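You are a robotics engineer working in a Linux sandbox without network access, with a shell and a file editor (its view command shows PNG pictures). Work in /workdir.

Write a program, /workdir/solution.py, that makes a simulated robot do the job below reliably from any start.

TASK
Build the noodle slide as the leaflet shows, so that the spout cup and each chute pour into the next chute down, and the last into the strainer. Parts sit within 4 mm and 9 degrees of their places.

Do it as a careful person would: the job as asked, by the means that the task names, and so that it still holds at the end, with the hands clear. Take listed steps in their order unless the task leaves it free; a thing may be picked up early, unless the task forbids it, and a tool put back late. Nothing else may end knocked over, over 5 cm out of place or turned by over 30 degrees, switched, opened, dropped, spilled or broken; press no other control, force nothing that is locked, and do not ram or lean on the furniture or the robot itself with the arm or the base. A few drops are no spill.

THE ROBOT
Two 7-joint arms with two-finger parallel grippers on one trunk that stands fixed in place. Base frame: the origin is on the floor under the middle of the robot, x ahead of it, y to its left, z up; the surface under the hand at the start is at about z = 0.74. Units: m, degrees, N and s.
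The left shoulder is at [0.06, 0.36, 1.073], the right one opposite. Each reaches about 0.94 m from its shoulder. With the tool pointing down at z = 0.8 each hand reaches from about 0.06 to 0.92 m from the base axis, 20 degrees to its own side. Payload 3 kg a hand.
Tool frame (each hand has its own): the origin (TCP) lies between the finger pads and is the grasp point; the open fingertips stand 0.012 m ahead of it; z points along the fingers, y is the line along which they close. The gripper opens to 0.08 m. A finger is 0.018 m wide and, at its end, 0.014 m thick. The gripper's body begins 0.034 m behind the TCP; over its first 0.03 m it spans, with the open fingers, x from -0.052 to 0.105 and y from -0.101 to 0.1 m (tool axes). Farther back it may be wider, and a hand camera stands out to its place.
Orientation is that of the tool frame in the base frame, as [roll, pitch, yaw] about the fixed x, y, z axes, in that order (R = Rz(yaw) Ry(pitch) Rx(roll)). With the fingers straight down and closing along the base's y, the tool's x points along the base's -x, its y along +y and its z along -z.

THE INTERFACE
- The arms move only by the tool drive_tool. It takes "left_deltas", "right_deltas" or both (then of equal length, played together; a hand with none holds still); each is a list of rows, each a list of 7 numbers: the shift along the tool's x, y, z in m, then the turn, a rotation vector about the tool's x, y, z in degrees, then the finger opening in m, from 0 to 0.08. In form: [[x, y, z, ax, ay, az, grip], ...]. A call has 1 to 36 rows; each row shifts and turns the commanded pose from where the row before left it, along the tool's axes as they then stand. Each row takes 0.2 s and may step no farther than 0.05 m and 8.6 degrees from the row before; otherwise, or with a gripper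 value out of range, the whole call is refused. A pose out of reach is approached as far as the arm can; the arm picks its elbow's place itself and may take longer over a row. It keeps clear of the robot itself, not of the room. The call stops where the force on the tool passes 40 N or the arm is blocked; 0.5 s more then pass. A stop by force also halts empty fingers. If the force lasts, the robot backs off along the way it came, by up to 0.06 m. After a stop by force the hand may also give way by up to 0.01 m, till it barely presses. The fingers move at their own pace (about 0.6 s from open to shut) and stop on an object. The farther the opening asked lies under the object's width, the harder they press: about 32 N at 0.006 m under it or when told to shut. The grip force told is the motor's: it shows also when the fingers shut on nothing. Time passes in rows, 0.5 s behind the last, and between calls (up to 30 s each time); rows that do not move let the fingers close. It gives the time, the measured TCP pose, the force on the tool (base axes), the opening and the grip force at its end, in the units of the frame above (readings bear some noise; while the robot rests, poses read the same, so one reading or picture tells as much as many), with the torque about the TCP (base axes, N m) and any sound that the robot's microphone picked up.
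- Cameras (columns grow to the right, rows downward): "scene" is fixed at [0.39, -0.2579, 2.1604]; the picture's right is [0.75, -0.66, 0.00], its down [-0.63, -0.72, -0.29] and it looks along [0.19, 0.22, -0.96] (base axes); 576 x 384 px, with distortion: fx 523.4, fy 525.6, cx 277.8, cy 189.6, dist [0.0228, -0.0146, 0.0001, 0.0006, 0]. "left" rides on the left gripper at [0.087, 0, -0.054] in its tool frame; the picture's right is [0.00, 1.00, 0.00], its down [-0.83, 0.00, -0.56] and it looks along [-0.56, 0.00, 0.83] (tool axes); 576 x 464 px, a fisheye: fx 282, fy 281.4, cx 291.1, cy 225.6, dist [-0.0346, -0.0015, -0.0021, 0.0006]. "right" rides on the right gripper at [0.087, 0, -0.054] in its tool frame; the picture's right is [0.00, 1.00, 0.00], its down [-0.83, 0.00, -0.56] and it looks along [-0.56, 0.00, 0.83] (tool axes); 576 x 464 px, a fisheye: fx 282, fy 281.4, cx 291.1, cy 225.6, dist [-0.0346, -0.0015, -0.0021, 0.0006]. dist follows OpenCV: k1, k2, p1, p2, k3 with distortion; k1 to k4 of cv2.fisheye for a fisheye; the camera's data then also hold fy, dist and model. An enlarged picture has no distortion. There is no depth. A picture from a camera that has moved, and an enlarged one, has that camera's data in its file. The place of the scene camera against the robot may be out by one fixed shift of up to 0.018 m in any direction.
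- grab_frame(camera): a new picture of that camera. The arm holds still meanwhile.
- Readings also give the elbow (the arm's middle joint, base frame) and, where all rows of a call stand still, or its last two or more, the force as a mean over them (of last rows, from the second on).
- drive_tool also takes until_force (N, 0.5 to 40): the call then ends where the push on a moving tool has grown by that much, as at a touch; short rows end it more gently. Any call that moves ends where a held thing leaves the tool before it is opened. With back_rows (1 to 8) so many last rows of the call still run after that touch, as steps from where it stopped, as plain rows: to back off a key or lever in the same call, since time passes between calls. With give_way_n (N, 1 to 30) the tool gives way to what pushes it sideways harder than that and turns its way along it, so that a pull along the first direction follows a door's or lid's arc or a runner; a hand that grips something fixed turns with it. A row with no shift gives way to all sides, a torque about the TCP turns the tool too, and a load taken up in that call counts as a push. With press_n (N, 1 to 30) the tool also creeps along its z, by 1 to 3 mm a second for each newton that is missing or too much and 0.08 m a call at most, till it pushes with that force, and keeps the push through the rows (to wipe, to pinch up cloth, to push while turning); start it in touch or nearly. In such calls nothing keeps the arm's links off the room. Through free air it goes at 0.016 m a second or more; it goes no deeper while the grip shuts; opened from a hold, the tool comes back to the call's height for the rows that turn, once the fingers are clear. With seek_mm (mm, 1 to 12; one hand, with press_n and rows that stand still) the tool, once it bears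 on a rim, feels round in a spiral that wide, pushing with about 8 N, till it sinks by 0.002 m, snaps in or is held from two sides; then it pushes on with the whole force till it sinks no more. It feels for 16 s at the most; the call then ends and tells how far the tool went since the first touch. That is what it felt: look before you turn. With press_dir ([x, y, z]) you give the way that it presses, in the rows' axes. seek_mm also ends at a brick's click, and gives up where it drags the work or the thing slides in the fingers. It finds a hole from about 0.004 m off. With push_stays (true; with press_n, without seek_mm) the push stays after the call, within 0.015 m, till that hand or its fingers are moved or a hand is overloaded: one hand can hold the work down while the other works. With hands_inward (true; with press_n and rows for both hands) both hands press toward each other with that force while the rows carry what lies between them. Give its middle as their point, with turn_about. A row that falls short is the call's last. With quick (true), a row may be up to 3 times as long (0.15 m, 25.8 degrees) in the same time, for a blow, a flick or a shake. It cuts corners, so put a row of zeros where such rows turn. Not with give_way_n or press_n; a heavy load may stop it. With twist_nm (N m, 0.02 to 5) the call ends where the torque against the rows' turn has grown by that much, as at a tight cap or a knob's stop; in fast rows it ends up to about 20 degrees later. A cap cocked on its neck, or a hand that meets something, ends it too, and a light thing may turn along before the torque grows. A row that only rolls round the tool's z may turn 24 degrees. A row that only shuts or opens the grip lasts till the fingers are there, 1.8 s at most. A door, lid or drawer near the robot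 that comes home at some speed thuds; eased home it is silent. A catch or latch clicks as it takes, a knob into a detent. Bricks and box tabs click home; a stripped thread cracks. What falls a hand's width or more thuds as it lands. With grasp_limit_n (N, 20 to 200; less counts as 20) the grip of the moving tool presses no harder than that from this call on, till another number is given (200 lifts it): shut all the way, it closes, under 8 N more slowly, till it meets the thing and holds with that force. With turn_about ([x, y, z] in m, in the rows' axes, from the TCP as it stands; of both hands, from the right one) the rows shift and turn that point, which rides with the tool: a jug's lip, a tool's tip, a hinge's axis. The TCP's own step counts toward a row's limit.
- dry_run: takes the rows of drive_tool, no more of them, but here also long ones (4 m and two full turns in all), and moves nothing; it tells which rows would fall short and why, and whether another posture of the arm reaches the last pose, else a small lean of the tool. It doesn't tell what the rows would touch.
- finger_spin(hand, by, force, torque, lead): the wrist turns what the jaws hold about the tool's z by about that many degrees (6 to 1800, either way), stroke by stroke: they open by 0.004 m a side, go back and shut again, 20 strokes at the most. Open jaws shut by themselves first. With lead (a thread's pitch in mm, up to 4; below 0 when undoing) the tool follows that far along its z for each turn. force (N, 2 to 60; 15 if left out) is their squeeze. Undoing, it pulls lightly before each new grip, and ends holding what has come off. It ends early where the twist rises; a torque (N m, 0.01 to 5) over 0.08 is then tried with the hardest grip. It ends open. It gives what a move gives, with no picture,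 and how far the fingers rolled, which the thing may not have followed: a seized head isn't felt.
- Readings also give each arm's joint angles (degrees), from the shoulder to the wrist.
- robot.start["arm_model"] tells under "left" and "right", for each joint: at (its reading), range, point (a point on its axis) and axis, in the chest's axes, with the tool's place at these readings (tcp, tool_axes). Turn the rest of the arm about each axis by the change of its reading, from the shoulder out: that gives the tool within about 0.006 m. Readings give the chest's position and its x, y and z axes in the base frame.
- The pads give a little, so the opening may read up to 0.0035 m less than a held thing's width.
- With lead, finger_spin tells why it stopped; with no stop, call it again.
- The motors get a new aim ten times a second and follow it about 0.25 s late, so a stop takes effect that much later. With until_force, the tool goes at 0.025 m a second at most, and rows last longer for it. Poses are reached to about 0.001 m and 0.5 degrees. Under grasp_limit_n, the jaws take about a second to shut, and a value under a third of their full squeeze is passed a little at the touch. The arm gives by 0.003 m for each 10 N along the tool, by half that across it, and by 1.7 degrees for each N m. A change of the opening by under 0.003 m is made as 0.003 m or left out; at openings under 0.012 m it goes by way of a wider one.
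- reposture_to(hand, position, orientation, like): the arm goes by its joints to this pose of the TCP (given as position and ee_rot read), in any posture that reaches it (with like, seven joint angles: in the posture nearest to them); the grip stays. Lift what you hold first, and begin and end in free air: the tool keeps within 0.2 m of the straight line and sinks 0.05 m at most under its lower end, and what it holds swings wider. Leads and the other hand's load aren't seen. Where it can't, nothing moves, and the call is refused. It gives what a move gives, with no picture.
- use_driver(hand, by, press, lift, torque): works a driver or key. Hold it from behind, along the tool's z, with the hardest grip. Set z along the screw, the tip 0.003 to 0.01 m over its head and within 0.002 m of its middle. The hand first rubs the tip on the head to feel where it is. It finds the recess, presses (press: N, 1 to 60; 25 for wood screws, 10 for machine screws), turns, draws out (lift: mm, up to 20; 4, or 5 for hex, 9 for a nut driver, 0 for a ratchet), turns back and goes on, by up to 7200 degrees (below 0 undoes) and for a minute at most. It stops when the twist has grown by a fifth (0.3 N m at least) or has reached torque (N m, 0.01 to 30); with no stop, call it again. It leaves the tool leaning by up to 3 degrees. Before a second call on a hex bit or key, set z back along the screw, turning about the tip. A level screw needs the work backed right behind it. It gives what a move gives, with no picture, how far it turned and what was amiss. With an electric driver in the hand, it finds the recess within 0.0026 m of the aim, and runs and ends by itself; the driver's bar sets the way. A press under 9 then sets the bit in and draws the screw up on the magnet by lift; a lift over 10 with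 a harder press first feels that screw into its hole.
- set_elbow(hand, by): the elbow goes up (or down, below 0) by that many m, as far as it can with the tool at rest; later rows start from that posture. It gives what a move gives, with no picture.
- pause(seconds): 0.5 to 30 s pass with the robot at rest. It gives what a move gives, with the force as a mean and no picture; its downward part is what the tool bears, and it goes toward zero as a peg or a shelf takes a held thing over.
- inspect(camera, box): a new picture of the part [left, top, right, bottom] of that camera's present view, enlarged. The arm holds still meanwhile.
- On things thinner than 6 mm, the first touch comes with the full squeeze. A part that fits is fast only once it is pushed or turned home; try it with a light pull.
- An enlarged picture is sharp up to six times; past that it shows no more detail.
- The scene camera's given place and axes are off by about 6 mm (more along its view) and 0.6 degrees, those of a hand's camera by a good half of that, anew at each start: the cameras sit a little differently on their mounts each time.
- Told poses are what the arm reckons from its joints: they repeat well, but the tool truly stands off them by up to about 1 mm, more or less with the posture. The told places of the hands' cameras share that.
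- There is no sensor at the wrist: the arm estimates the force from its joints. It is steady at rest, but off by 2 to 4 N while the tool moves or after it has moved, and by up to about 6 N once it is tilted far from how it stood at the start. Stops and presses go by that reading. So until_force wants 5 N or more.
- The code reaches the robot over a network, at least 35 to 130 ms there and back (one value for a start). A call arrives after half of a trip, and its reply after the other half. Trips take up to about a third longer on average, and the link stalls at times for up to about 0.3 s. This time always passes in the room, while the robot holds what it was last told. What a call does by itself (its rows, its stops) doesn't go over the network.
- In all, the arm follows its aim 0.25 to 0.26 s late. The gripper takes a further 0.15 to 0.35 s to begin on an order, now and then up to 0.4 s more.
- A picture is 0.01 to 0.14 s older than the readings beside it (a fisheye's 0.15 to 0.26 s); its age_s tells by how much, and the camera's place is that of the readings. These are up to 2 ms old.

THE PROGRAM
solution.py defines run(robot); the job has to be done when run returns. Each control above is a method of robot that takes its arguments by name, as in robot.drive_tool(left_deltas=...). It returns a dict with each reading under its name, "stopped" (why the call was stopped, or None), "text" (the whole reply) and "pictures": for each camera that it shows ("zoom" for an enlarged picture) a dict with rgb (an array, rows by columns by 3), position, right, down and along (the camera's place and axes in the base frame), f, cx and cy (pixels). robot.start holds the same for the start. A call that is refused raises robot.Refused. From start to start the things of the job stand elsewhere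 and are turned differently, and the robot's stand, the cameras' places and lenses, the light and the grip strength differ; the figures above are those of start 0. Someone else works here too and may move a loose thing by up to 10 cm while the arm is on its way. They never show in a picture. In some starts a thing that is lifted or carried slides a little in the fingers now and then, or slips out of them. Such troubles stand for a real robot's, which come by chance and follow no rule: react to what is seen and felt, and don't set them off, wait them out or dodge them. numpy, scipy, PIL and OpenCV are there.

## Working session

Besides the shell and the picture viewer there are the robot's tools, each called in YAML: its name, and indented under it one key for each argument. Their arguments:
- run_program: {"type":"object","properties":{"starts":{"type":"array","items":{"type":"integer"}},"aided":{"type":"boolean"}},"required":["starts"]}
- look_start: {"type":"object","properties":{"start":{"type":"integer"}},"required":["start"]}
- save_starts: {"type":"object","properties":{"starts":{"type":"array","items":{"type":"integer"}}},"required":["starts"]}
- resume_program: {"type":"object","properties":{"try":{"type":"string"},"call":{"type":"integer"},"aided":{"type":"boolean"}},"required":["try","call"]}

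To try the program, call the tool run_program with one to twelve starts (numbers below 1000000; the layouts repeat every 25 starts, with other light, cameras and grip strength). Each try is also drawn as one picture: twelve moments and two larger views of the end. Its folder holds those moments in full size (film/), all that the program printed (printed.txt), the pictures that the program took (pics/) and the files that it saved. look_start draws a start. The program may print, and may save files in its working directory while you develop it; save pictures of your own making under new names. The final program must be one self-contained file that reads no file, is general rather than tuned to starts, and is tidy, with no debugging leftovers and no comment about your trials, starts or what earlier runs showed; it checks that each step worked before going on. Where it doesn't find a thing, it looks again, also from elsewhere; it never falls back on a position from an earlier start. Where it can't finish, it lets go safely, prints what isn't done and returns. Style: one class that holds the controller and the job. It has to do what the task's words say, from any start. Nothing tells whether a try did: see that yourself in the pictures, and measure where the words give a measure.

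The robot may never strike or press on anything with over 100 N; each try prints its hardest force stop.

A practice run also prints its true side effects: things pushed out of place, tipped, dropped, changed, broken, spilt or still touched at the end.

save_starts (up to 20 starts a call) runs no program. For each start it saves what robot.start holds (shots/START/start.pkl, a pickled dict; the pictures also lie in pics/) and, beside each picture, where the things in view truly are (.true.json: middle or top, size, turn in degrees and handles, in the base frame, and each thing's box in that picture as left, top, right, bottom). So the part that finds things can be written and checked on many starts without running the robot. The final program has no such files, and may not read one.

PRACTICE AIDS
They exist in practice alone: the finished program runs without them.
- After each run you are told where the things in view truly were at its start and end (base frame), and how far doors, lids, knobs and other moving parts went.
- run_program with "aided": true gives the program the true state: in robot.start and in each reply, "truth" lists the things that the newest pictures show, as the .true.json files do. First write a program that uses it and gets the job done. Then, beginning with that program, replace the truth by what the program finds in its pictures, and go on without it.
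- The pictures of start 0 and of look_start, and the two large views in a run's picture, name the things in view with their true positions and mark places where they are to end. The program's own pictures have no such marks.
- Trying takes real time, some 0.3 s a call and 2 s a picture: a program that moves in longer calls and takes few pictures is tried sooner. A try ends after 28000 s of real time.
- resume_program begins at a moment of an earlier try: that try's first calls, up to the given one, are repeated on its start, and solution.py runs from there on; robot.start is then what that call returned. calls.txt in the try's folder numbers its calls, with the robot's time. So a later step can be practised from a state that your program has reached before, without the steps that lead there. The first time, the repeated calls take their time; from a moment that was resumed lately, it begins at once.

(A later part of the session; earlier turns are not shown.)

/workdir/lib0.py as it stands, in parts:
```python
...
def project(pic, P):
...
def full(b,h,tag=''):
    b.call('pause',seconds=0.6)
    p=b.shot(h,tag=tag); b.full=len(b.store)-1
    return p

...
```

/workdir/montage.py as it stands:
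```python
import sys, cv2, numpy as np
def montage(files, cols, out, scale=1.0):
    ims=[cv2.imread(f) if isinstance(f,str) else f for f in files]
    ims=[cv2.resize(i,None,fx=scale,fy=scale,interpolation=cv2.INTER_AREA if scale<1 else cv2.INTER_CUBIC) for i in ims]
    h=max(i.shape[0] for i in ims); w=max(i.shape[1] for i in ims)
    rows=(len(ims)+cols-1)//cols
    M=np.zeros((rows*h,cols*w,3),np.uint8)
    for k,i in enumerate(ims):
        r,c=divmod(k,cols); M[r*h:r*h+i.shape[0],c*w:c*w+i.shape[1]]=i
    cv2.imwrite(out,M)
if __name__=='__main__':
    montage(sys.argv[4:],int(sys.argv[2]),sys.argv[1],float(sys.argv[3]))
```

run_program:
  starts: [0]
  aided: true

```text
start 0: the program ran to its end; ended at 101 s after 106 calls; force stops 0; side effects: none; picture: runs/011_start0/film.png
truly, at the start (base frame, m): noodle basin middle [0.765, 0.031, 0.756], turned -92.0 degrees; shortest pillar middle [0.724, 0.476, 0.769], turned 2.0 degrees; short pillar middle [0.668, 0.473, 0.793], turned 2.0 degrees; tall pillar middle [0.612, 0.471, 0.818], turned 2.0 degrees; tallest pillar middle [0.556, 0.468, 0.836], turned 2.0 degrees; bamboo chute middle [0.648, 0.251, 0.77], turned 2.0 degrees; bamboo chute middle [0.644, 0.327, 0.77], turned 2.0 degrees; bamboo chute middle [0.641, 0.403, 0.77], turned 2.0 degrees; spout cup middle [0.802, -0.202, 0.775], turned -128.0 degrees; spout cup lid middle [0.684, -0.308, 0.756], turned 176.0 degrees; water pump middle [0.804, -0.319, 0.771], turned 115.0 degrees; noodle strainer middle [0.69, -0.225, 0.764], turned -180.0 degrees; relish dish middle [0.568, -0.222, 0.757], turned 70.0 degrees; relish dish middle [0.577, -0.347, 0.757], turned 42.0 degrees; blue tray middle [0.695, -0.27, 0.747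], turned -90.0 degrees; cream tray middle [0.645, 0.357, 0.747], turned 2.0 degrees
truly, at the end (base frame, m): noodle basin middle [0.765, 0.031, 0.756], turned -92.0 degrees; shortest pillar middle [0.724, 0.476, 0.769], turned 2.0 degrees; short pillar middle [0.668, 0.473, 0.793], turned 2.0 degrees; tall pillar middle [0.612, 0.471, 0.818], turned 2.0 degrees; tallest pillar middle [0.556, 0.468, 0.836], turned 2.0 degrees; bamboo chute middle [0.678, 0.257, 0.77], turned 2.0 degrees; bamboo chute middle [0.644, 0.327, 0.77], turned 2.0 degrees; bamboo chute middle [0.641, 0.403, 0.77], turned 2.0 degrees; spout cup middle [0.802, -0.202, 0.775], turned -128.0 degrees; spout cup lid middle [0.684, -0.308, 0.756], turned 176.0 degrees; water pump middle [0.804, -0.319, 0.771], turned 115.0 degrees; noodle strainer middle [0.69, -0.225, 0.764], turned -180.0 degrees; relish dish middle [0.568, -0.222, 0.757], turned 70.0 degrees; relish dish middle [0.577, -0.347, 0.757], turned 42.0 degrees; cream tray middle [0.645, 0.357, 0.747], turned 2.0 degrees; tea towel middle [0.895, 0.433, 0.757], its own corners [[0.934, 0.561, 0.741], [0.906, 0.468, 0.741], [0.786, 0.341, 0.741], [0.999, 0.377, 0.741]], 30% lying open
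-7.2, 88.4, 1.8]
right -> [0.79   0.0219 0.9109] err mm [-0.5  0.2 -0.1] ang 0.39 F [-1.3, -1.2, 0.9] w 0.08 j [21.7, 66.5, 18.8, 40.1, -26.5, 69.8, -123.6]
right -> [ 0.6  -0.25  1.05] err mm [ 1.4 -0.6 -1.5] ang 0.51 F [0.7, -0.4, 0.3] w 0.08 j [8.1, 2.1, 3.3, 119.4, 0.4, 58.6, 11.4]
right -> [ 0.7129 -0.26    0.893 ] err mm [-0.2  0.1  0.2] ang 0.55 F [0.4, -1.7, 0.9] w 0.08 j [7.0, 31.3, 2.0, 101.4, -1.4, 47.5, 9.1]
right -> [ 0.7141 -0.1614  0.8756] err mm [ 0.1 -0.3  0.4] ang 0.34 F [-0.5, -0.7, 0.2] w 0.08 j [41.3, 40.5, -23.1, 94.5, -13.8, 49.8, 102.4]
right -> [ 0.689  -0.3327  0.8843] err mm [-0.6  0.6 -0.9] ang 0.44 F [0.4, -0.7, 1.6] w 0.08 j [-41.2, 32.5, 41.9, 119.8, -10.8, 23.2, -46.9]
right -> [ 0.5646 -0.222   0.8354] err mm [-0.4 -0.7  0.3] ang 0.36 F [-0.8, -0.7, 1.2] w 0.08 j [-4.9, 20.6, 18.9, 132.5, -14.1, 28.7, 25.6]
right -> [ 0.5556 -0.188   0.8266] err mm [-0.   0.1 -0.5] ang 0.35 F [0.4, -0.8, -1.0] w 0.08 j [50.2, 25.0, -26.2, 129.7, -25.8, 33.2, 118.2]
right -> [ 0.5487 -0.245   0.8295] err mm [0.4 0.2 0.2] ang 0.1 F [-0.1, -0.9, 0.3] w 0.08 j [-46.3, 30.7, 46.7, 141.7, -49.4, 6.9, -7.4]
right -> [ 0.5 -0.4  1.1] err mm [ 0.3  0.9 -0.2] ang 0.33 F [-1.2, 0.2, 0.1] w 0.08 j [-126.5, 33.2, 128.8, 134.0, -27.1, 70.2, 17.2]
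left -> [0.6942 0.031  0.9286] err mm [-1.1 -0.5  0.2] ang 0.17 F [-1.0, 0.6, 1.3] w 0.08 j [19.6, 38.1, 10.0, 84.7, -7.4, 58.0, 31.6]
left -> [0.7352 0.0826 0.9121] err mm [-0.5  0.4  0.3] ang 0.24 F [-0.2, -1.6, 0.0] w 0.08 j [8.4, 43.4, 18.8, 80.1, -15.1, 58.8, -30.0]
left -> [0.7744 0.0841 0.9038] err mm [ 0.9  0.5 -0.4] ang 0.62 F [-1.4, -0.9, 0.7] w 0.08 j [6.5, 54.2, 23.9, 63.8, -20.7, 66.6, -70.2]
left -> [ 0.704  -0.0202  0.8921] err mm [-0.5  0.1 -0.6] ang 0.35 F [0.3, 0.2, 0.1] w 0.08 j [35.7, 45.3, -4.5, 78.6, -7.9, 53.1, 77.0]
left -> [0.7136 0.0607 0.9839] err mm [-0.5  0.2 -0.1] ang 0.32 F [0.1, -0.6, -0.3] w 0.08 j [18.3, 43.9, 10.5, 64.8, -8.2, 82.0, -1.6]
left -> [0.6358 0.1815 0.8601] err mm [ 0.  -0.6 -0.3] ang 0.3 F [-0.2, 0.7, 0.1] w 0.08 j [38.5, 30.5, -17.1, 111.0, -21.8, 47.4, 119.2]
left -> [0.6099 0.2129 0.871 ] err mm [-0.1 -0.5  0.3] ang 0.14 F [-0.2, -0.4, -1.6] w 0.08 j [26.2, 19.5, -9.9, 127.6, -21.6, 27.9, 80.7]
left -> [0.6453 0.251  0.9032] err mm [-0.8  0.3 -0. ] ang 0.26 F [-0.3, 0.2, -0.7] w 0.08 j [4.0, 27.5, 6.5, 103.8, -0.3, 63.5, 10.1]
left -> [0.6092 0.2734 0.8753] err mm [ 0.8  0.2 -0.7] ang 0.35 F [0.8, -2.4, -0.3] w 0.08 j [-4.6, 17.0, 12.8, 132.7, 0.9, 21.4, -23.7]
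```

```bash
cd /workdir; cat > tools.py <<'E'
import pickle,numpy as np,cv2
from lib0 import project
from montage import montage
def rect(pic,o,a,b,ra,rb,res,grid=0.005):
    """image whose x runs along a (ra range) and whose up runs along b"""
    xs=np.arange(ra[0],ra[1],res); ys=np.arange(rb[1],rb[0],-res)
    P=np.array(o)+xs[None,:,None]*np.array(a)+ys[:,None,None]*np.array(b)
    uv=project(pic,P.reshape(-1,3)).reshape(len(ys),len(xs),2).astype(np.float32)
    im=cv2.remap(np.ascontiguousarray(pic['rgb'][...,::-1]),uv[...,0],uv[...,1],cv2.INTER_CUBIC)
    if grid:
        ov=im.copy()
        for k in range(int(np.ceil(ra[0]/grid)),int(ra[1]/grid)+1):
            x=int(round((k*grid-ra[0])/res)); cv2.line(ov,(x,0),(x,len(ys)),(255,255,0) if k%2==0 else (0,0,0),1)
            if k%2==0: cv2.putText(im,'%d'%round(k*grid*1000),(x+1,12),0,0.4,(0,255,255),1);cv2.putText(ov,'%d'%round(k*grid*1000),(x+1,12),0,0.4,(0,255,255),1)
        for k in range(int(np.ceil(rb[0]/grid)),int(rb[1]/grid)+1):
            y=int(round((rb[1]-k*grid)/res)); cv2.line(ov,(0,y),(len(xs),y),(255,255,0) if k%2==0 else (0,0,0),1)
            if k%2==0: cv2.putText(im,'%d'%round(k*grid*1000),(1,y-2),0,0.4,(0,255,255),1);cv2.putText(ov,'%d'%round(k*grid*1000),(1,y-2),0,0.4,(0,255,255),1)
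        im=cv2.addWeighted(im,0.7,ov,0.3,0)
    return im
def load(run): return pickle.load(open(f'runs/{run}/store.pkl','rb'))
E
python3 - <<'E'
from tools import *
st=load('011_start0')
print([(i,e['cam'][0],e['tag']) for i,e in enumerate(st)])
a=np.radians(-92);u=[np.cos(a),np.sin(a),0];v=[-np.sin(a),np.cos(a),0]
ims=[rect(st[i]['pic'],[0.765,0.031,0.748],u,v,(-.16,.16),(-.12,.12),0.0004,0.01) for i in (11,13)]
montage(ims,2,'v/a.png')
E
```

```text
[(0, 'r', 'basin'), (1, 'r', 'basin'), (2, 'r', 'basin'), (3, 'r', 'basin'), (4, 'r', 'basin'), (5, 'r', 'basin'), (6, 'r', 'basin'), (7, 'r', 'basin'), (8, 'r', 'basin'), (9, 'r', 'basin'), (10, 'r', 'basin'), (11, 'r', 'basin'), (12, 'r', 'basin'), (13, 'r', 'basin'), (14, 'r', ''), (15, 'r', 'spout cup'), (16, 'r', 'spout cup lid'), (17, 'r', 'water pump'), (18, 'r', 'noodle strainer'), (19, 'r', ''), (20, 'r', 'spout cup'), (21, 'r', 'spout cup lid'), (22, 'r', 'water pump'), (23, 'r', 'noodle strainer'), (24, 'r', ''), (25, 'r', 'spout cup'), (26, 'r', 'spout cup lid'), (27, 'r', 'water pump'), (28, 'r', 'noodle strainer'), (29, 'r', ''), (30, 'r', 'relish dish'), (31, 'r', ''), (32, 'r', 'relish dish'), (33, 'r', ''), (34, 'r', 'relish dish'), (35, 'l', 'basin'), (36, 'l', 'basin'), (37, 'l', 'basin'), (38, 'l', 'basin'), (39, 'l', 'basin'), (40, 'l', 'basin'), (41, 'l', 'basin'), (42, 'l', 'basin'), (43, 'l', 'basin'), (44, 'l', 'basin'), (45, 'l', ''), (46, 'l', 'chute'), (47, 'l', 'shortest pillar'), (48, 'l', 'short pillar'), (49, 'l', 'tallest pillar'), (50, 'l', ''), (51, 'l', 'chute'), (52, 'l', 'shortest pillar'), (53, 'l', 'short pillar'), (54, 'l', 'tallest pillar'), (55, 'l', ''), (56, 'l', 'chute'), (57, 'l', ''), (58, 'l', 'chute')]
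```

View /workdir/v/a.png

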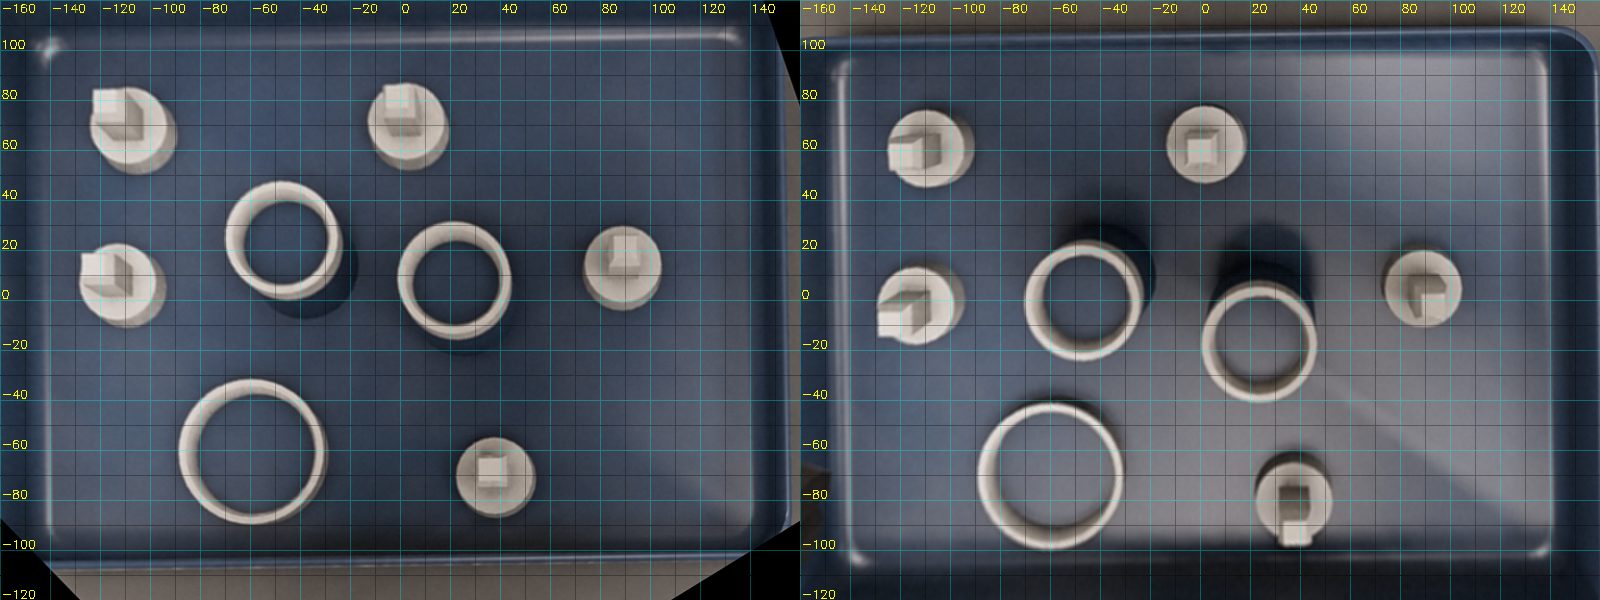

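```bash
cd /workdir; python3 - <<'E'
from tools import *
st=load('011_start0'); s5=load('005_start0')
def side(pic,o,ra,rb,res=0.00016):
    d=np.array(o)-pic['position']; d[2]=0; d/=np.linalg.norm(d); a=np.array([d[1],-d[0],0])
    return rect(pic,o,a,[0,0,1],ra,rb,res)
ims=[side(st[20]['pic'],[0.802+0.0077,-0.202+0.0098,0.744],(-.04,.055),(-.01,.08)),
 side(s5[2]['pic'],[0.684,-0.308,0.744],(-.045,.045),(-.02,.07)),
 side(s5[3]['pic'],[0.804,-0.319,0.744],(-.045,.045),(-.02,.07)),
 side(s5[4]['pic'],[0.69,-0.225,0.744],(-.045,.045),(-.02,.07)),
 side(st[32]['pic'],[0.568,-0.222,0.744],(-.045,.045),(-.02,.07)),
 side(s5[13]['pic'],[0.668,0.473,0.744],(-.045,.045),(.02,.11)),
 ]
montage(ims,3,'v/a.png')
a=np.radians(2);u=np.array([np.cos(a),np.sin(a),0]);v=np.array([-np.sin(a),np.cos(a),0])
ims=[rect(s5[12]['pic'],np.array([0.648,0.251,0.744])-0.023*v,u,[0,0,1],(-.085,.085),(-.015,.07),0.0002),
rect(st[56]['pic'],np.array([0.678,0.257,0.785]),u,v,(-.095,.095),(-.04,.04),0.0002),
st[46]['pic']['rgb'][::-1,::-1,::-1].copy(),st[58]['pic']['rgb'][::-1,::-1,::-1].copy()]
montage(ims,2,'v/b.png')
E
```

```text
(no output)
```

View /workdir/v/a.png

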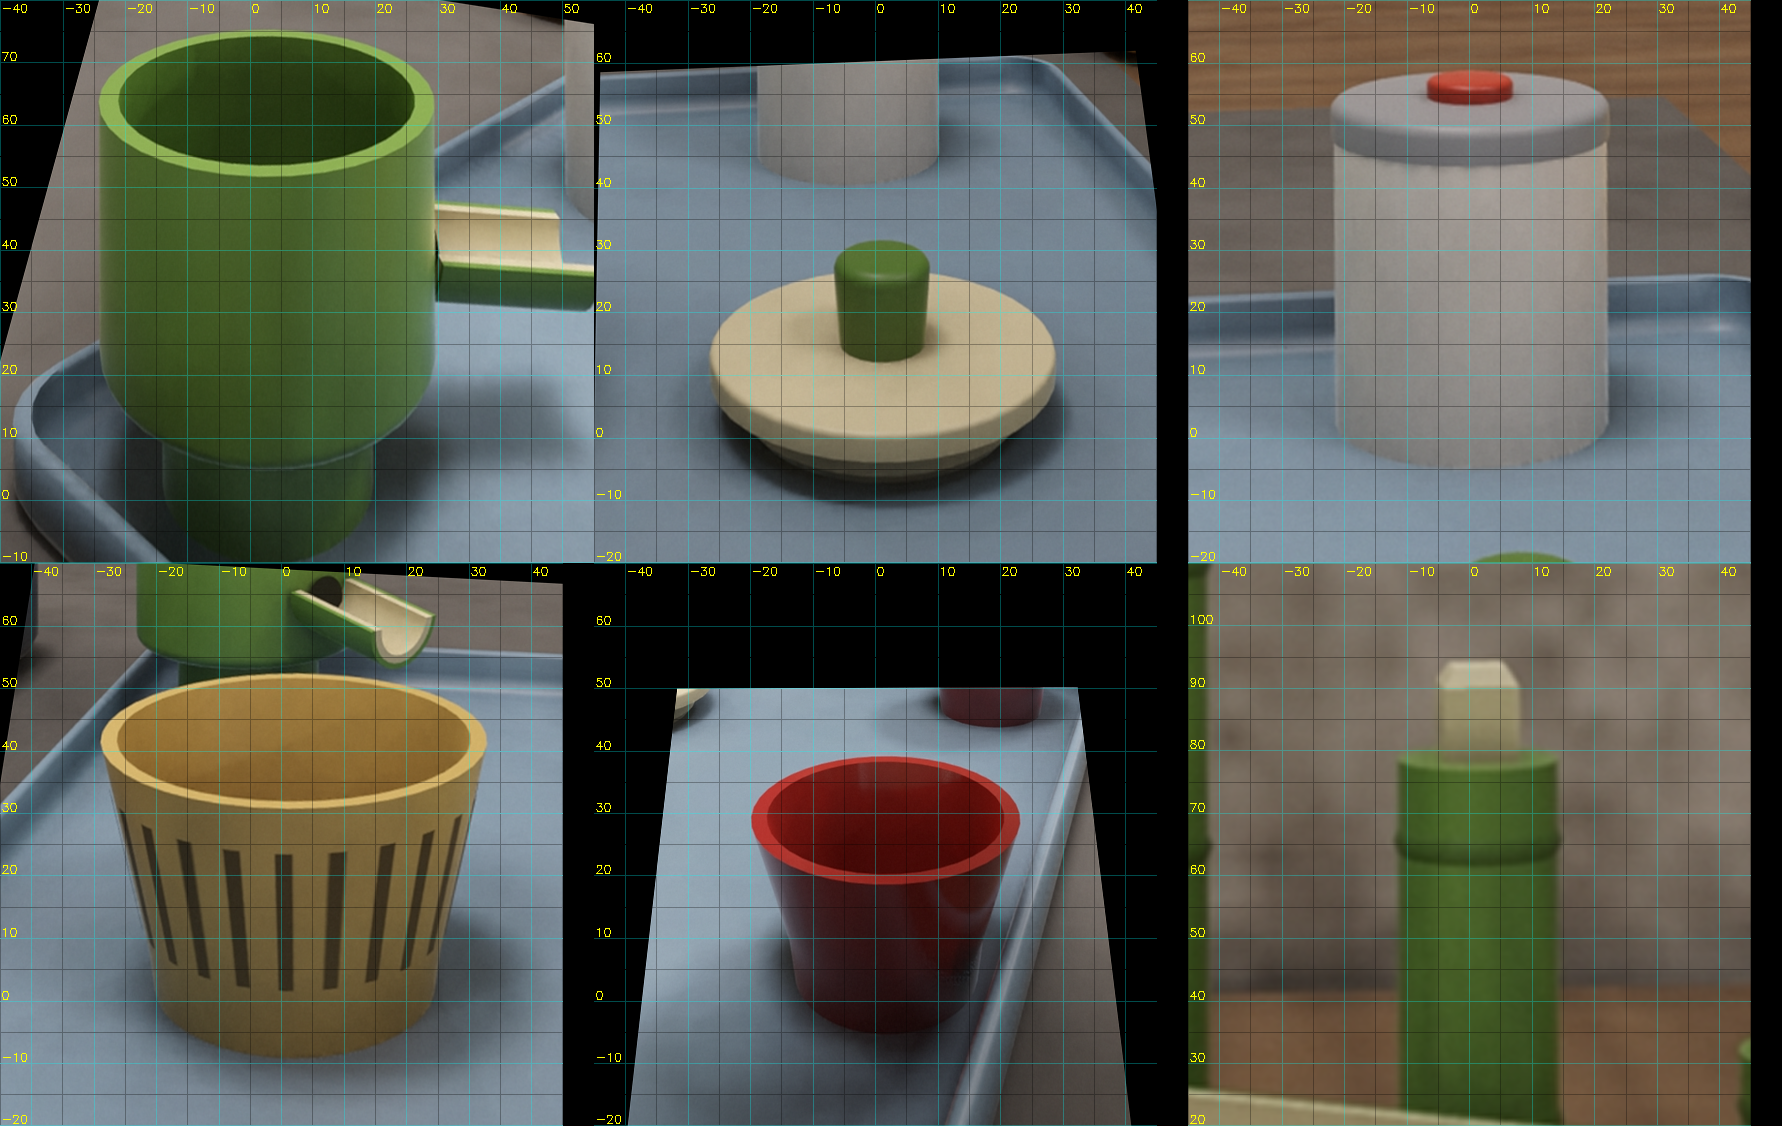

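View /workdir/v/b.png

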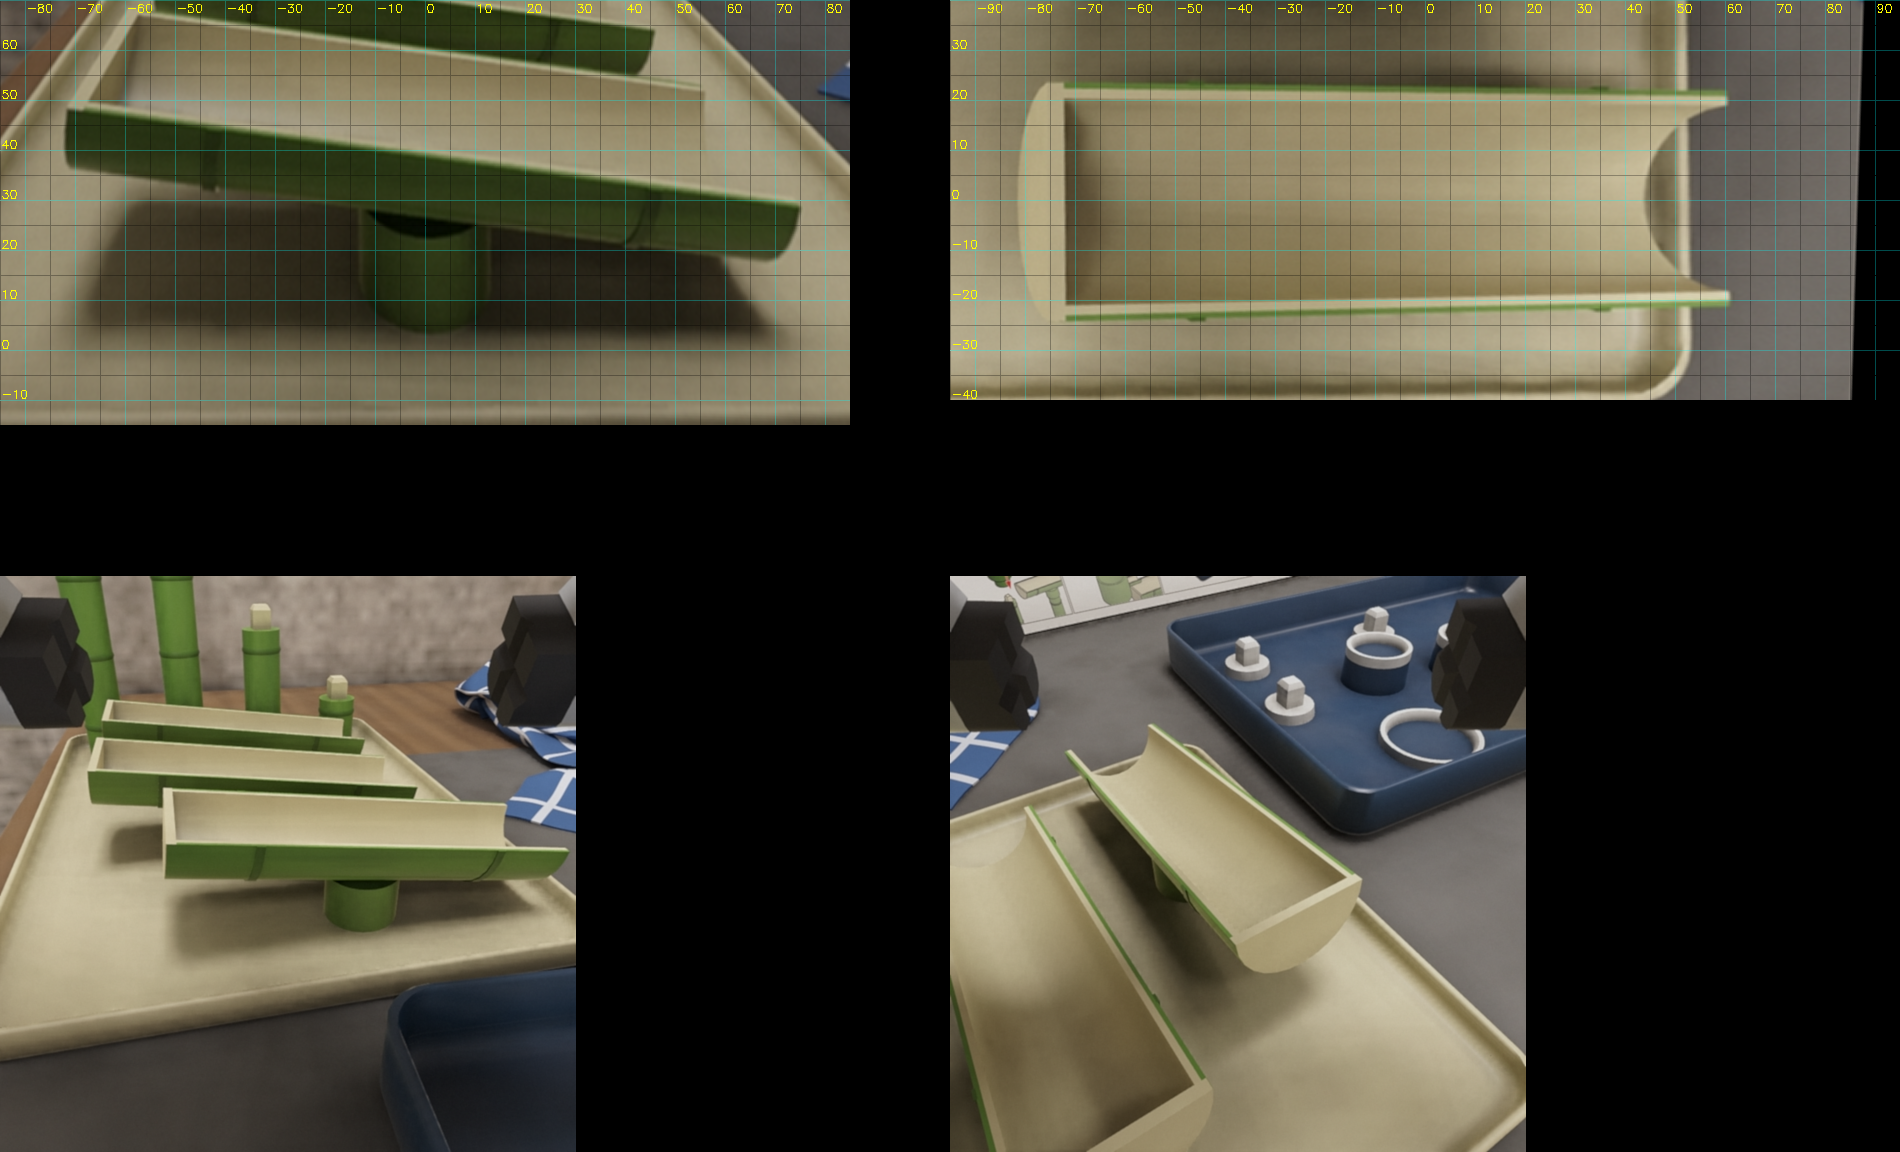

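```bash
mkdir -p /workdir/src; cd /workdir; cat > src/10_geometry.py <<'E'
# ---------------------------------------------------------------- poses

def pose(place=(0, 0, 0), turn=(0, 0, 0)):
    """A 4 x 4 pose from a place and a rotation vector in degrees."""
    out = np.eye(4)
    out[:3, :3] = Rotation.from_rotvec(np.array(turn, float), degrees=True).as_matrix()
    out[:3, 3] = place
    return out


def upright(place, yaw=0.0):
    return pose(place, (0, 0, yaw))


def shifted(at, by):
    return pose(by) @ at


def inverse(at):
    out = np.eye(4)
    out[:3, :3] = at[:3, :3].T
    out[:3, 3] = -at[:3, 3] @ at[:3, :3]
    return out


def apply(at, points):
    return np.asarray(points, float) @ at[:3, :3].T + at[:3, 3]


def yaw_of(at):
    return np.degrees(np.arctan2(at[1, 0], at[0, 0]))


def lean_of(at):
    return np.degrees(np.arccos(np.clip(at[2, 2], -1, 1)))


def wrap(angle, period=360.0):
    return (angle + period / 2) % period - period / 2


def unit(vectors):
    vectors = np.asarray(vectors, float)
    return vectors / (np.linalg.norm(vectors, axis=-1, keepdims=True) + 1e-12)


def difference(first, second):
    """Distance in m and angle in degrees between two poses."""
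    turn = Rotation.from_matrix(first[:3, :3].T @ second[:3, :3]).magnitude()
    return np.linalg.norm(first[:3, 3] - second[:3, 3]), np.degrees(turn)


# ---------------------------------------------------------------- solids

def solid(outline, colour=None, place=(0, 0, 0), turn=(0, 0, 0), form="round", core=(0, 0), drawn=True):
    """A body swept round its z axis from an outline of (radius, height) pairs, all in mm.

    The form is "round", "half" (only y <= 0 is there) or "square". A core
    stretches the body by that much to both sides along x and y.
    """
    outline = np.array(outline, float) * MM
    closed = outline.copy()
    closed[closed[:, 0] == 0, 0] = -1.0
    core = np.array(core, float) * MM
    reach = core + outline[:, 0].max()
    low = np.array([-reach[0], -reach[1], outline[:, 1].min()])
    high = np.array([reach[0], 0.0 if form == "half" else reach[1], outline[:, 1].max()])
    return Record(outline=outline, closed=closed, colour=colour, form=form, core=core, drawn=drawn,
                  pose=pose(np.array(place, float) * MM, turn), low=low, high=high)


def block(low, high, turn=(0, 0, 0)):
    """A box between two corners in mm, turned about its middle."""
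    low, high = np.array(low, float), np.array(high, float)
    half = (high - low) / 2
    side = half[:2].min()
    outline = [(0, -half[2]), (side, -half[2]), (side, half[2]), (0, half[2])]
    return solid(outline, None, (low + high) / 2, turn, "square", half[:2] - side, drawn=False)


def solid_distance(body, points):
    """Signed distance to a solid from points in its own frame."""
    flat = np.abs(points[:, :2]) - body.core
    if body.form == "square":
        radius = np.maximum(flat.max(1), 0)
    else:
        radius = np.hypot(*np.maximum(flat, 0).T)
    nearest = np.full(len(points), np.inf)
    inside = np.zeros(len(points), bool)
    for (r0, z0), (r1, z1) in zip(body.closed, np.roll(body.closed, -1, 0)):
        dr, dz, wr, wz = r1 - r0, z1 - z0, radius - r0, points[:, 2] - z0
        along = np.clip((wr * dr + wz * dz) / (dr * dr + dz * dz), 0, 1)
        nearest = np.minimum(nearest, (wr - along * dr) ** 2 + (wz - along * dz) ** 2)
        if dz:
            inside ^= ((wz < 0) != (wz < dz)) & (wr < wz * dr / dz)
    distance = np.sqrt(nearest) * np.where(inside, -1, 1)
    return np.maximum(distance, points[:, 1]) if body.form == "half" else distance


def placed(solids, at):
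    return [(body, at @ body.pose) for body in solids]


def clearance(points, bodies, far=0.05):
    """Distance from each point to the nearest of the placed solids, up to far."""
    out = np.full(len(points), far)
    for body, at in bodies:
        local = (points - at[:3, 3]) @ at[:3, :3]
        near = ((local > body.low - far) & (local < body.high + far)).all(1)
        if near.any():
            out[near] = np.minimum(out[near], solid_distance(body, local[near]))
    return out


def hidden(points, eye, bodies):
    """Which points the placed solids hide from the eye."""
    out = np.zeros(len(points), bool)
    length = np.linalg.norm(eye - points, axis=1)
    for body, at in bodies:
        start = (points - at[:3, 3]) @ at[:3, :3]
        ray = unit(eye - points) @ at[:3, :3] + 1e-9
        to_low, to_high = (body.low - start) / ray, (body.high - start) / ray
        enter = np.maximum(np.minimum(to_low, to_high).max(1), 1.0 * MM)
        leave = np.minimum(np.maximum(to_low, to_high).min(1), length)
        cut = np.flatnonzero((leave > enter) & ~out)
        if len(cut):
            chord = (leave - enter)[cut]
            steps = np.linspace(0, 1, int(np.clip(chord.max() / (1.2 * MM), 3, 50)))
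            along = enter[cut, None] + chord[:, None] * steps
            samples = start[cut, None] + along[..., None] * ray[cut, None]
            depth = solid_distance(body, samples.reshape(-1, 3)).reshape(along.shape)
            out[cut] = depth.min(1) < -0.3 * MM
    return out


def solid_edges(body, eye, spacing):
    """Points and tangents on a solid's creases and on its outline as seen from the eye."""
    points, tangents = [], []

    def line(start, end):
        count = int(np.linalg.norm(np.subtract(end, start)) / spacing + 0.3)
        share = (np.arange(count)[:, None] + 0.5) / max(count, 1)
        points.append(np.add(start, share * np.subtract(end, start)))
        tangents.append(np.tile(unit(np.subtract(end, start)), (count, 1)))

    def on(corner, angle, stretch=1.0):
        return corner[0] * stretch * np.cos(angle), corner[0] * stretch * np.sin(angle), corner[1]

    corners = np.radians([45, 135, 225, 315, 45])
    for first, second in zip(body.outline, np.roll(body.outline, -1, 0)):
        if body.form == "square":
            for angle, following in zip(corners, corners[1:]):
                line(on(first, angle, 2 ** 0.5), on(first, following, 2 ** 0.5))
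                if first[0] and second[0]:
                    line(on(first, angle, 2 ** 0.5), on(second, angle, 2 ** 0.5))
            continue
        span = np.pi if body.form == "half" else 2 * np.pi
        count = int(span * first[0] / spacing)
        angle = -(np.arange(count) + 0.5) * span / max(count, 1)
        points.append(np.stack([first[0] * np.cos(angle), first[0] * np.sin(angle), first[1] + 0 * angle], 1))
        tangents.append(np.stack([-np.sin(angle), np.cos(angle), 0 * angle], 1))
        angles = [0.0, np.pi] if body.form == "half" and (first[0] or second[0]) else []
        if first[0] and second[0] and second[1] > first[1]:
            radius = first[0] + (second[0] - first[0]) * (eye[2] - first[1]) / (second[1] - first[1])
            ratio = radius / (np.hypot(eye[0], eye[1]) + 1e-9)
            if abs(ratio) < 1:
                grazing = np.arctan2(eye[1], eye[0]) + np.array([-1, 1]) * np.arccos(ratio)
                angles += [a for a in grazing if body.form == "round" or np.sin(a) < 0]
        for angle in angles:
            line(on(first, angle), on(second, angle))
    return np.concatenate(points), np.concatenate(tangents)


def edges(solids, at, eye, spacing):
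    """Edge points and tangents of a thing that stands at the given pose, in the base frame."""
    points, tangents = [], []
    for body, frame in placed(solids, at):
        if body.drawn:
            on, along = solid_edges(body, apply(inverse(frame), eye), spacing)
            points.append(apply(frame, on))
            tangents.append(along @ frame[:3, :3].T)
    return np.concatenate(points), np.concatenate(tangents)

E
cat > dims.py <<'E'
import numpy as np, cv2, pickle, json
from types import SimpleNamespace as Record
from scipy.spatial.transform import Rotation
MM=0.001
exec(open('/workdir/src/10_geometry.py').read())
from lib0 import project as proj0
D=dict(
 p0x=-107,p0y=65,p1x=3,p1y=66,p2x=89,p2y=9,p3x=38,p3y=-74,p4x=-110,p4y=2,sx=-59,sy=-66,d0x=-42,d0y=10,d1x=23,d1y=-5,
 fl=3,br0=16,br1=15,bh=9,pw=6,pt=4.5,ph=16,pc=4,sro=28.5,sri=25.5,sh=11,dro=20.5,dri=17.5,dh=27,dw=21,
 cR=23,cr=20,cg=22,cL0=-75,cL1=75,cw=3,cs=7,cz=43.8,stR=15,
 pR=13,h0=34,h1=83,h2=132,h3=169,
 uf=17,ufh=17,uR=27,ur=24,uh=62,spz=42,spR=8,spr=5.5,spL=52,sps=7,
 lR=28,lz0=6,lz1=10,lp=23,lk0=6.8,lk1=7.8,lkh=24,
 mR=22,mz=47,mc=22.5,mh=52,mb=7,mbh=55,
 tr0=22.5,tz=8,tR=31,tri=28.4,th=41,
 er0=15,ez=5,eR=21.5,eri=19,eh=27)
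def shapes(D):
    d=Record(**D)
    def peg(x,y,z,c): return solid([(0,0),(d.pw,0),(d.pw,d.ph-d.pc),(d.pt,d.ph),(0,d.ph)],c,(x,y,z),form='square')
    S={}
    b=[]
    for i in range(5):
        x,y=D[f'p{i}x'],D[f'p{i}y']
        b+=[solid([(0,d.fl),(d.br0,d.fl),(d.br1,d.bh),(0,d.bh)],'white',(x,y,0)),peg(x,y,d.bh,'white')]
    b.append(solid([(d.sri,d.fl),(d.sro,d.fl),(d.sro,d.sh),(d.sri,d.sh)],'white',(d.sx,d.sy,0)))
    for i in range(2):
        x,y=D[f'd{i}x'],D[f'd{i}y']
        b.append(solid([(d.dri,d.dw),(d.dro,d.dw),(d.dro,d.dh),(d.dri,d.dh)],'white',(x,y,0)))
        b.append(solid([(0,d.fl),(d.dro,d.fl),(d.dro,d.dw),(0,d.dw)],'navy',(x,y,0),drawn=False))
    b.append(solid([(12,0),(15,0),(15,32),(12,32)],'navy',core=(135,95),drawn=False))
    S['basin']=b
    for i in range(4):
        h=D[f'h{i}']; S[f'pillar{i}']=[solid([(0,0),(d.pR,0),(d.pR,h),(0,h)],'green'),peg(0,0,h,'cream')]
    def lie(s): return np.degrees((Rotation.from_euler('y',s,degrees=True)*Rotation.from_matrix([[0,0,1],[1,0,0],[0,1,0]])).as_rotvec())
    S['chute']=[solid([(0,d.cL0),(d.cR,d.cL0),(d.cR,d.cL1),(d.cr,d.cL1),(d.cr,d.cL0+d.cw),(0,d.cL0+d.cw)],'green',(0,0,d.cz),lie(d.cs),'half'),
       solid([(0,0),(d.stR,0),(d.stR,21),(0,21)],'green')]
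    S['cup']=[solid([(0,0),(d.uf,0),(d.uf,d.ufh),(d.uR,d.ufh),(d.uR,d.uh),(d.ur,d.uh),(d.ur,24),(0,24)],'green'),
       solid([(d.spr,27),(d.spR,27),(d.spR,d.spL),(d.spr,d.spL)],'green',(0,0,d.spz),lie(d.sps),'half')]
    S['lid']=[solid([(0,0),(d.lp,0),(d.lp,d.lz0),(d.lR,d.lz0),(d.lR,d.lz1),(0,d.lz1)],'cream'),solid([(0,d.lz1),(d.lk0,d.lz1),(d.lk1,d.lkh),(0,d.lkh)],'green')]
    S['pump']=[solid([(0,0),(d.mR,0),(d.mR,d.mz),(0,d.mz)],'white'),solid([(0,d.mz),(d.mc,d.mz),(d.mc,d.mh),(0,d.mh)],'grey'),solid([(0,d.mh),(d.mb,d.mh),(d.mb,d.mbh),(0,d.mbh)],'red')]
    S['strainer']=[solid([(0,0),(d.tr0,0),(d.tr0,d.tz),(d.tR,d.th),(d.tri,d.th),(d.tr0-2.6,d.tz),(0,d.tz)],'yellow')]
    S['dish']=[solid([(0,0),(d.er0,0),(d.er0,d.ez),(d.eR,d.eh),(d.eri,d.eh),(d.er0-2.5,d.ez),(0,d.ez)],'red')]
    return S
def camT(p):
    T=np.eye(4); T[:3,:3]=Rotation.from_matrix(np.stack([p['right'],p['down'],p['along']],1)).as_matrix(); T[:3,3]=p['position']; return T
def proj(p,T,P):
    return proj0(dict(p,position=T[:3,3],right=T[:3,0],down=T[:3,1],along=T[:3,2]),P)
def grads(p):
    if 'g' not in p:
        L=cv2.GaussianBlur(np.log(p['rgb'].astype(np.float32)+25),(0,0),1.0)
        p['g']=(cv2.Sobel(L,-1,1,0,scale=1/8),cv2.Sobel(L,-1,0,1,scale=1/8))
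    return p['g']
def search(p,uv,n,S):
    gx,gy=grads(p); s=np.arange(-S,S+1,dtype=np.float32)
    X=(uv[:,0,None]+s*n[:,0,None]).astype(np.float32);Y=(uv[:,1,None]+s*n[:,1,None]).astype(np.float32)
    a=cv2.remap(gx,X,Y,cv2.INTER_LINEAR);b=cv2.remap(gy,X,Y,cv2.INTER_LINEAR)
    gn=np.linalg.norm(a*n[:,0,None,None]+b*n[:,1,None,None],axis=2);gt=np.linalg.norm(-a*n[:,1,None,None]+b*n[:,0,None,None],axis=2)
    pk=(gn[:,1:-1]>gn[:,:-2])&(gn[:,1:-1]>=gn[:,2:])&(gn[:,1:-1]>0.02)&(gt[:,1:-1]<0.4*gn[:,1:-1])
    sc=np.where(pk,np.sqrt(gn[:,1:-1])*np.exp(-0.5*(s[1:-1]/(S/2.5))**2),0); k=sc.argmax(1)+1; i=np.arange(len(uv))
    l,c,r=gn[i,k-1],gn[i,k],gn[i,k+1]
    return s[k]+0.5*(l-r)/(l-2*c+r-1e-9), sc.max(1)>0, c
def bundle(obs,X,free,rounds,show=None):
    """obs: list of (pic, camname, objname, shapename). X: dict of params"""
    def model(X,S,o,i):
        p,c,ob,sh=o
        T=camT(p)@pose([X[c+k]*MM for k in 'xyz'],[X[c+k] for k in 'abc'])
        T=shifted(T,[X.get(f'v{p["vid"]}{k}',0)*MM for k in 'xyz'])
        A=upright([X[ob+'_x']*MM,X[ob+'_y']*MM,X[ob+'_z']*MM],X[ob+'_w'])
        P,t=edges(S[sh],A,T[:3,3],0.001537)
        return T,A,P,t
    names=list(free); X0=dict(X)
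    for rng in rounds:
        S=shapes({k:X[k] for k in D}); Sd={k:shapes({q:X[q]+(1e-4 if q==k else 0) for q in D}) for k in names if k in D}
        H=np.diag([1/free[k]**2 for k in names]); g=np.array([(X0[k]-X[k])/free[k]**2 for k in names]); rs=[]; ims=[]
        for i,o in enumerate(obs):
            p=o[0]; T,A,P,t=model(X,S,o,i)
            uv=proj(p,T,P); h,w=p['rgb'].shape[:2]
            ok=(uv[:,0]>3)&(uv[:,0]<w-3)&(uv[:,1]>3)&(uv[:,1]<h-3)
            ok[ok]=~hidden(P[ok],T[:3,3],placed(S[o[3]],A))
            tt=unit(proj(p,T,P+1e-4*t)-uv); n=np.stack([-tt[:,1],tt[:,0]],1)
            px=p['f']/np.linalg.norm(P.mean(0)-T[:3,3])*MM
            off,f,c=search(p,uv[ok],n[ok],int(max(3,rng*px)))
            idx=np.flatnonzero(ok)[f]; r=off[f]/px; wt=1/(1+(r/(rng/4))**2)**2*np.minimum(c[f]/0.06,1)/0.3**2/10
            J=np.zeros((len(idx),len(names)))
            for j,k in enumerate(names):
                if k in D or k.startswith(o[2]+'_') or (k[:-1]==o[1]) or k[:-1]==f'v{p["vid"]}':
                    X2=dict(X); X2[k]+=1e-4
                    T2,_,P2,_=model(X2,Sd.get(k,S),o,i)
                    if len(P2)==len(P): J[:,j]=((proj(p,T2,P2[idx])-uv[idx])*n[idx]).sum(1)/1e-4/px
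            H+=J.T@(J*wt[:,None]); g+=J.T@(wt*r); rs.append(r)
            if show is not None and i in show:
                im=np.ascontiguousarray(p['rgb'][...,::-1])
                for q in uv[ok]: cv2.circle(im,(int(round(q[0])),int(round(q[1]))),0,(255,0,255),2)
                ims.append(im[::-1,::-1].copy())
        dx=np.linalg.solve(H,g)
        for k,v in zip(names,dx): X[k]+=v
        print('range',rng,'med',np.median(np.abs(np.concatenate(rs))).round(3),'maxstep',np.abs(dx).max().round(2))
    sd=np.sqrt(np.diag(np.linalg.inv(H)))
    print(' '.join(f'{k}={X[k]:.2f}({s:.2f})' for k,s in zip(names,sd) if k[0]!='v'))
    return ims
E
cat > fit1.py <<'E'
from dims import *
from tools import load,montage
st=load('011_start0')
X=dict(D); 
for c in ('R','L'):
    for k in 'xyzabc': X[c+k]=0
X.update(B_x=765,B_y=31,B_z=740,B_w=-92)
obs=[]
for i in list(range(1,14,2))+list(range(36,45,2)):
    p=st[i]['pic']; p['vid']=i; obs.append((p,st[i]['cam'][0].upper(),'B','basin'))
    for k in 'xyz': X[f'v{i}{k}']=0
cam={c+k:(4 if k in 'xyz' else 0.4) for c in 'RL' for k in 'xyzabc'}
pat={k:3 for k in 'p0x p0y p1x p1y p2x p2y p3x p3y p4x p4y sx sy d0x d0y d1x d1y'.split()}
hh={k:2 for k in 'fl br0 br1 bh pw pt ph pc sro sri sh dro dri dh dw'.split()}
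vv={k:0.5 for k in X if k[0]=='v'}
bundle(obs,X,{**cam,'B_x':1,'B_y':1,'B_w':0.5},[8,8,6,5,4,3])
bundle(obs,X,{**cam,**pat,'dh':3,'sh':2,'bh':2},[4,3,3,2])
ims=bundle(obs,X,{**cam,**pat,**hh,**vv},[2,2,1.5,1.5,1,1],show=[0,3,4,6,8,10])
print({k:round(X[k],2) for k in vv})
pickle.dump(X,open('X1.pkl','wb'))
montage(ims,3,'v/a.png')
E
time python3 fit1.py
```

```text
range 8 med 1.912 maxstep 0.42
range 8 med 1.758 maxstep 0.31
range 6 med 1.458 maxstep 0.35
range 5 med 1.295 maxstep 0.36
range 4 med 1.149 maxstep 0.36
range 3 med 0.936 maxstep 0.26
Rx=1.11(0.19) Ry=1.55(0.18) Rz=-1.18(0.10) Ra=0.66(0.04) Rb=-0.09(0.04) Rc=0.24(0.07) Lx=-0.53(0.20) Ly=-0.26(0.18) Lz=-0.15(0.09) La=-0.43(0.04) Lb=0.25(0.04) Lc=-0.06(0.07) B_x=764.80(0.03) B_y=30.40(0.03) B_w=-92.41(0.07)
range 4 med 1.072 maxstep 0.4
range 3 med 0.872 maxstep 0.35
range 3 med 0.857 maxstep 0.33
range 2 med 0.721 maxstep 0.19
Rx=0.76(0.22) Ry=2.73(0.22) Rz=-1.83(0.26) Ra=0.96(0.04) Rb=0.01(0.05) Rc=0.09(0.08) Lx=-1.00(0.21) Ly=-0.68(0.20) Lz=-0.96(0.25) La=-0.59(0.04) Lb=0.40(0.04) Lc=-0.14(0.08) p0x=-107.67(0.15) p0y=64.89(0.18) p1x=2.73(0.12) p1y=65.93(0.10) p2x=88.75(0.10) p2y=9.07(0.15) p3x=38.25(0.12) p3y=-74.26(0.11) p4x=-110.96(0.13) p4y=1.81(0.17) sx=-58.88(0.12) sy=-66.20(0.11) d0x=-41.83(0.09) d0y=10.02(0.09) d1x=23.42(0.07) d1y=-4.94(0.08) dh=27.14(0.11) sh=10.86(0.13) bh=8.62(0.09)
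range 2 med 0.716 maxstep 0.39
range 2 med 0.688 maxstep 0.37
range 1.5 med 0.671 maxstep 0.26
range 1.5 med 0.657 maxstep 0.28
range 1 med 0.64 maxstep 0.2
range 1 med 0.629 maxstep 0.22
Rx=0.45(0.61) Ry=3.59(0.62) Rz=-2.38(1.28) Ra=1.14(0.09) Rb=0.11(0.13) Rc=0.07(0.14) Lx=-1.87(0.57) Ly=0.68(0.55) Lz=-1.53(1.33) La=-0.38(0.06) Lb=0.61(0.11) Lc=-0.07(0.14) p0x=-107.93(0.60) p0y=64.48(0.49) p1x=2.50(0.29) p1y=66.11(0.40) p2x=88.61(0.48) p2y=9.17(0.33) p3x=38.14(0.34) p3y=-74.61(0.41) p4x=-111.65(0.58) p4y=1.80(0.38) sx=-58.76(0.38) sy=-66.05(0.41) d0x=-41.50(0.30) d0y=10.14(0.25) d1x=23.77(0.24) d1y=-4.82(0.22) fl=2.73(0.69) br0=15.82(0.10) br1=15.31(0.08) bh=8.85(0.68) pw=6.01(0.05) pt=4.61(0.08) ph=15.29(0.16) pc=3.25(0.20) sro=28.44(0.15) sri=25.37(0.15) sh=11.33(0.68) dro=20.56(0.12) dri=17.42(0.12) dh=27.44(0.67) dw=21.62(0.68)
{'v1x': np.float64(0.07), 'v1y': np.float64(-0.2), 'v1z': np.float64(-0.09), 'v3x': np.float64(-0.14), 'v3y': np.float64(0.09), 'v3z': np.float64(-0.17), 'v5x': np.float64(-0.07), 'v5y': np.float64(-0.18), 'v5z': np.float64(-0.03), 'v7x': np.float64(-0.1), 'v7y': np.float64(-0.07), 'v7z': np.float64(0.13), 'v9x': np.float64(0.06), 'v9y': np.float64(0.23), 'v9z': np.float64(-0.06), 'v11x': np.float64(-0.07), 'v11y': np.float64(0.21), 'v11z': np.float64(0.09), 'v13x': np.float64(0.07), 'v13y': np.float64(0.39), 'v13z': np.float64(0.12), 'v36x': np.float64(0.22), 'v36y': np.float64(-0.25), 'v36z': np.float64(-0.18), 'v38x': np.float64(0.18), 'v38y': np.float64(-0.14), 'v38z': np.float64(0.12), 'v40x': np.float64(0.11), 'v40y': np.float64(0.16), 'v40z': np.float64(0.3), 'v42x': np.float64(-0.4), 'v42y': np.float64(-0.03), 'v42z': np.float64(-0.4), 'v44x': np.float64(0.06), 'v44y': np.float64(-0.21), 'v44z': np.float64(0.09)}
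real	0m37.501s
user	0m44.791s
sys	0m0.544s
```

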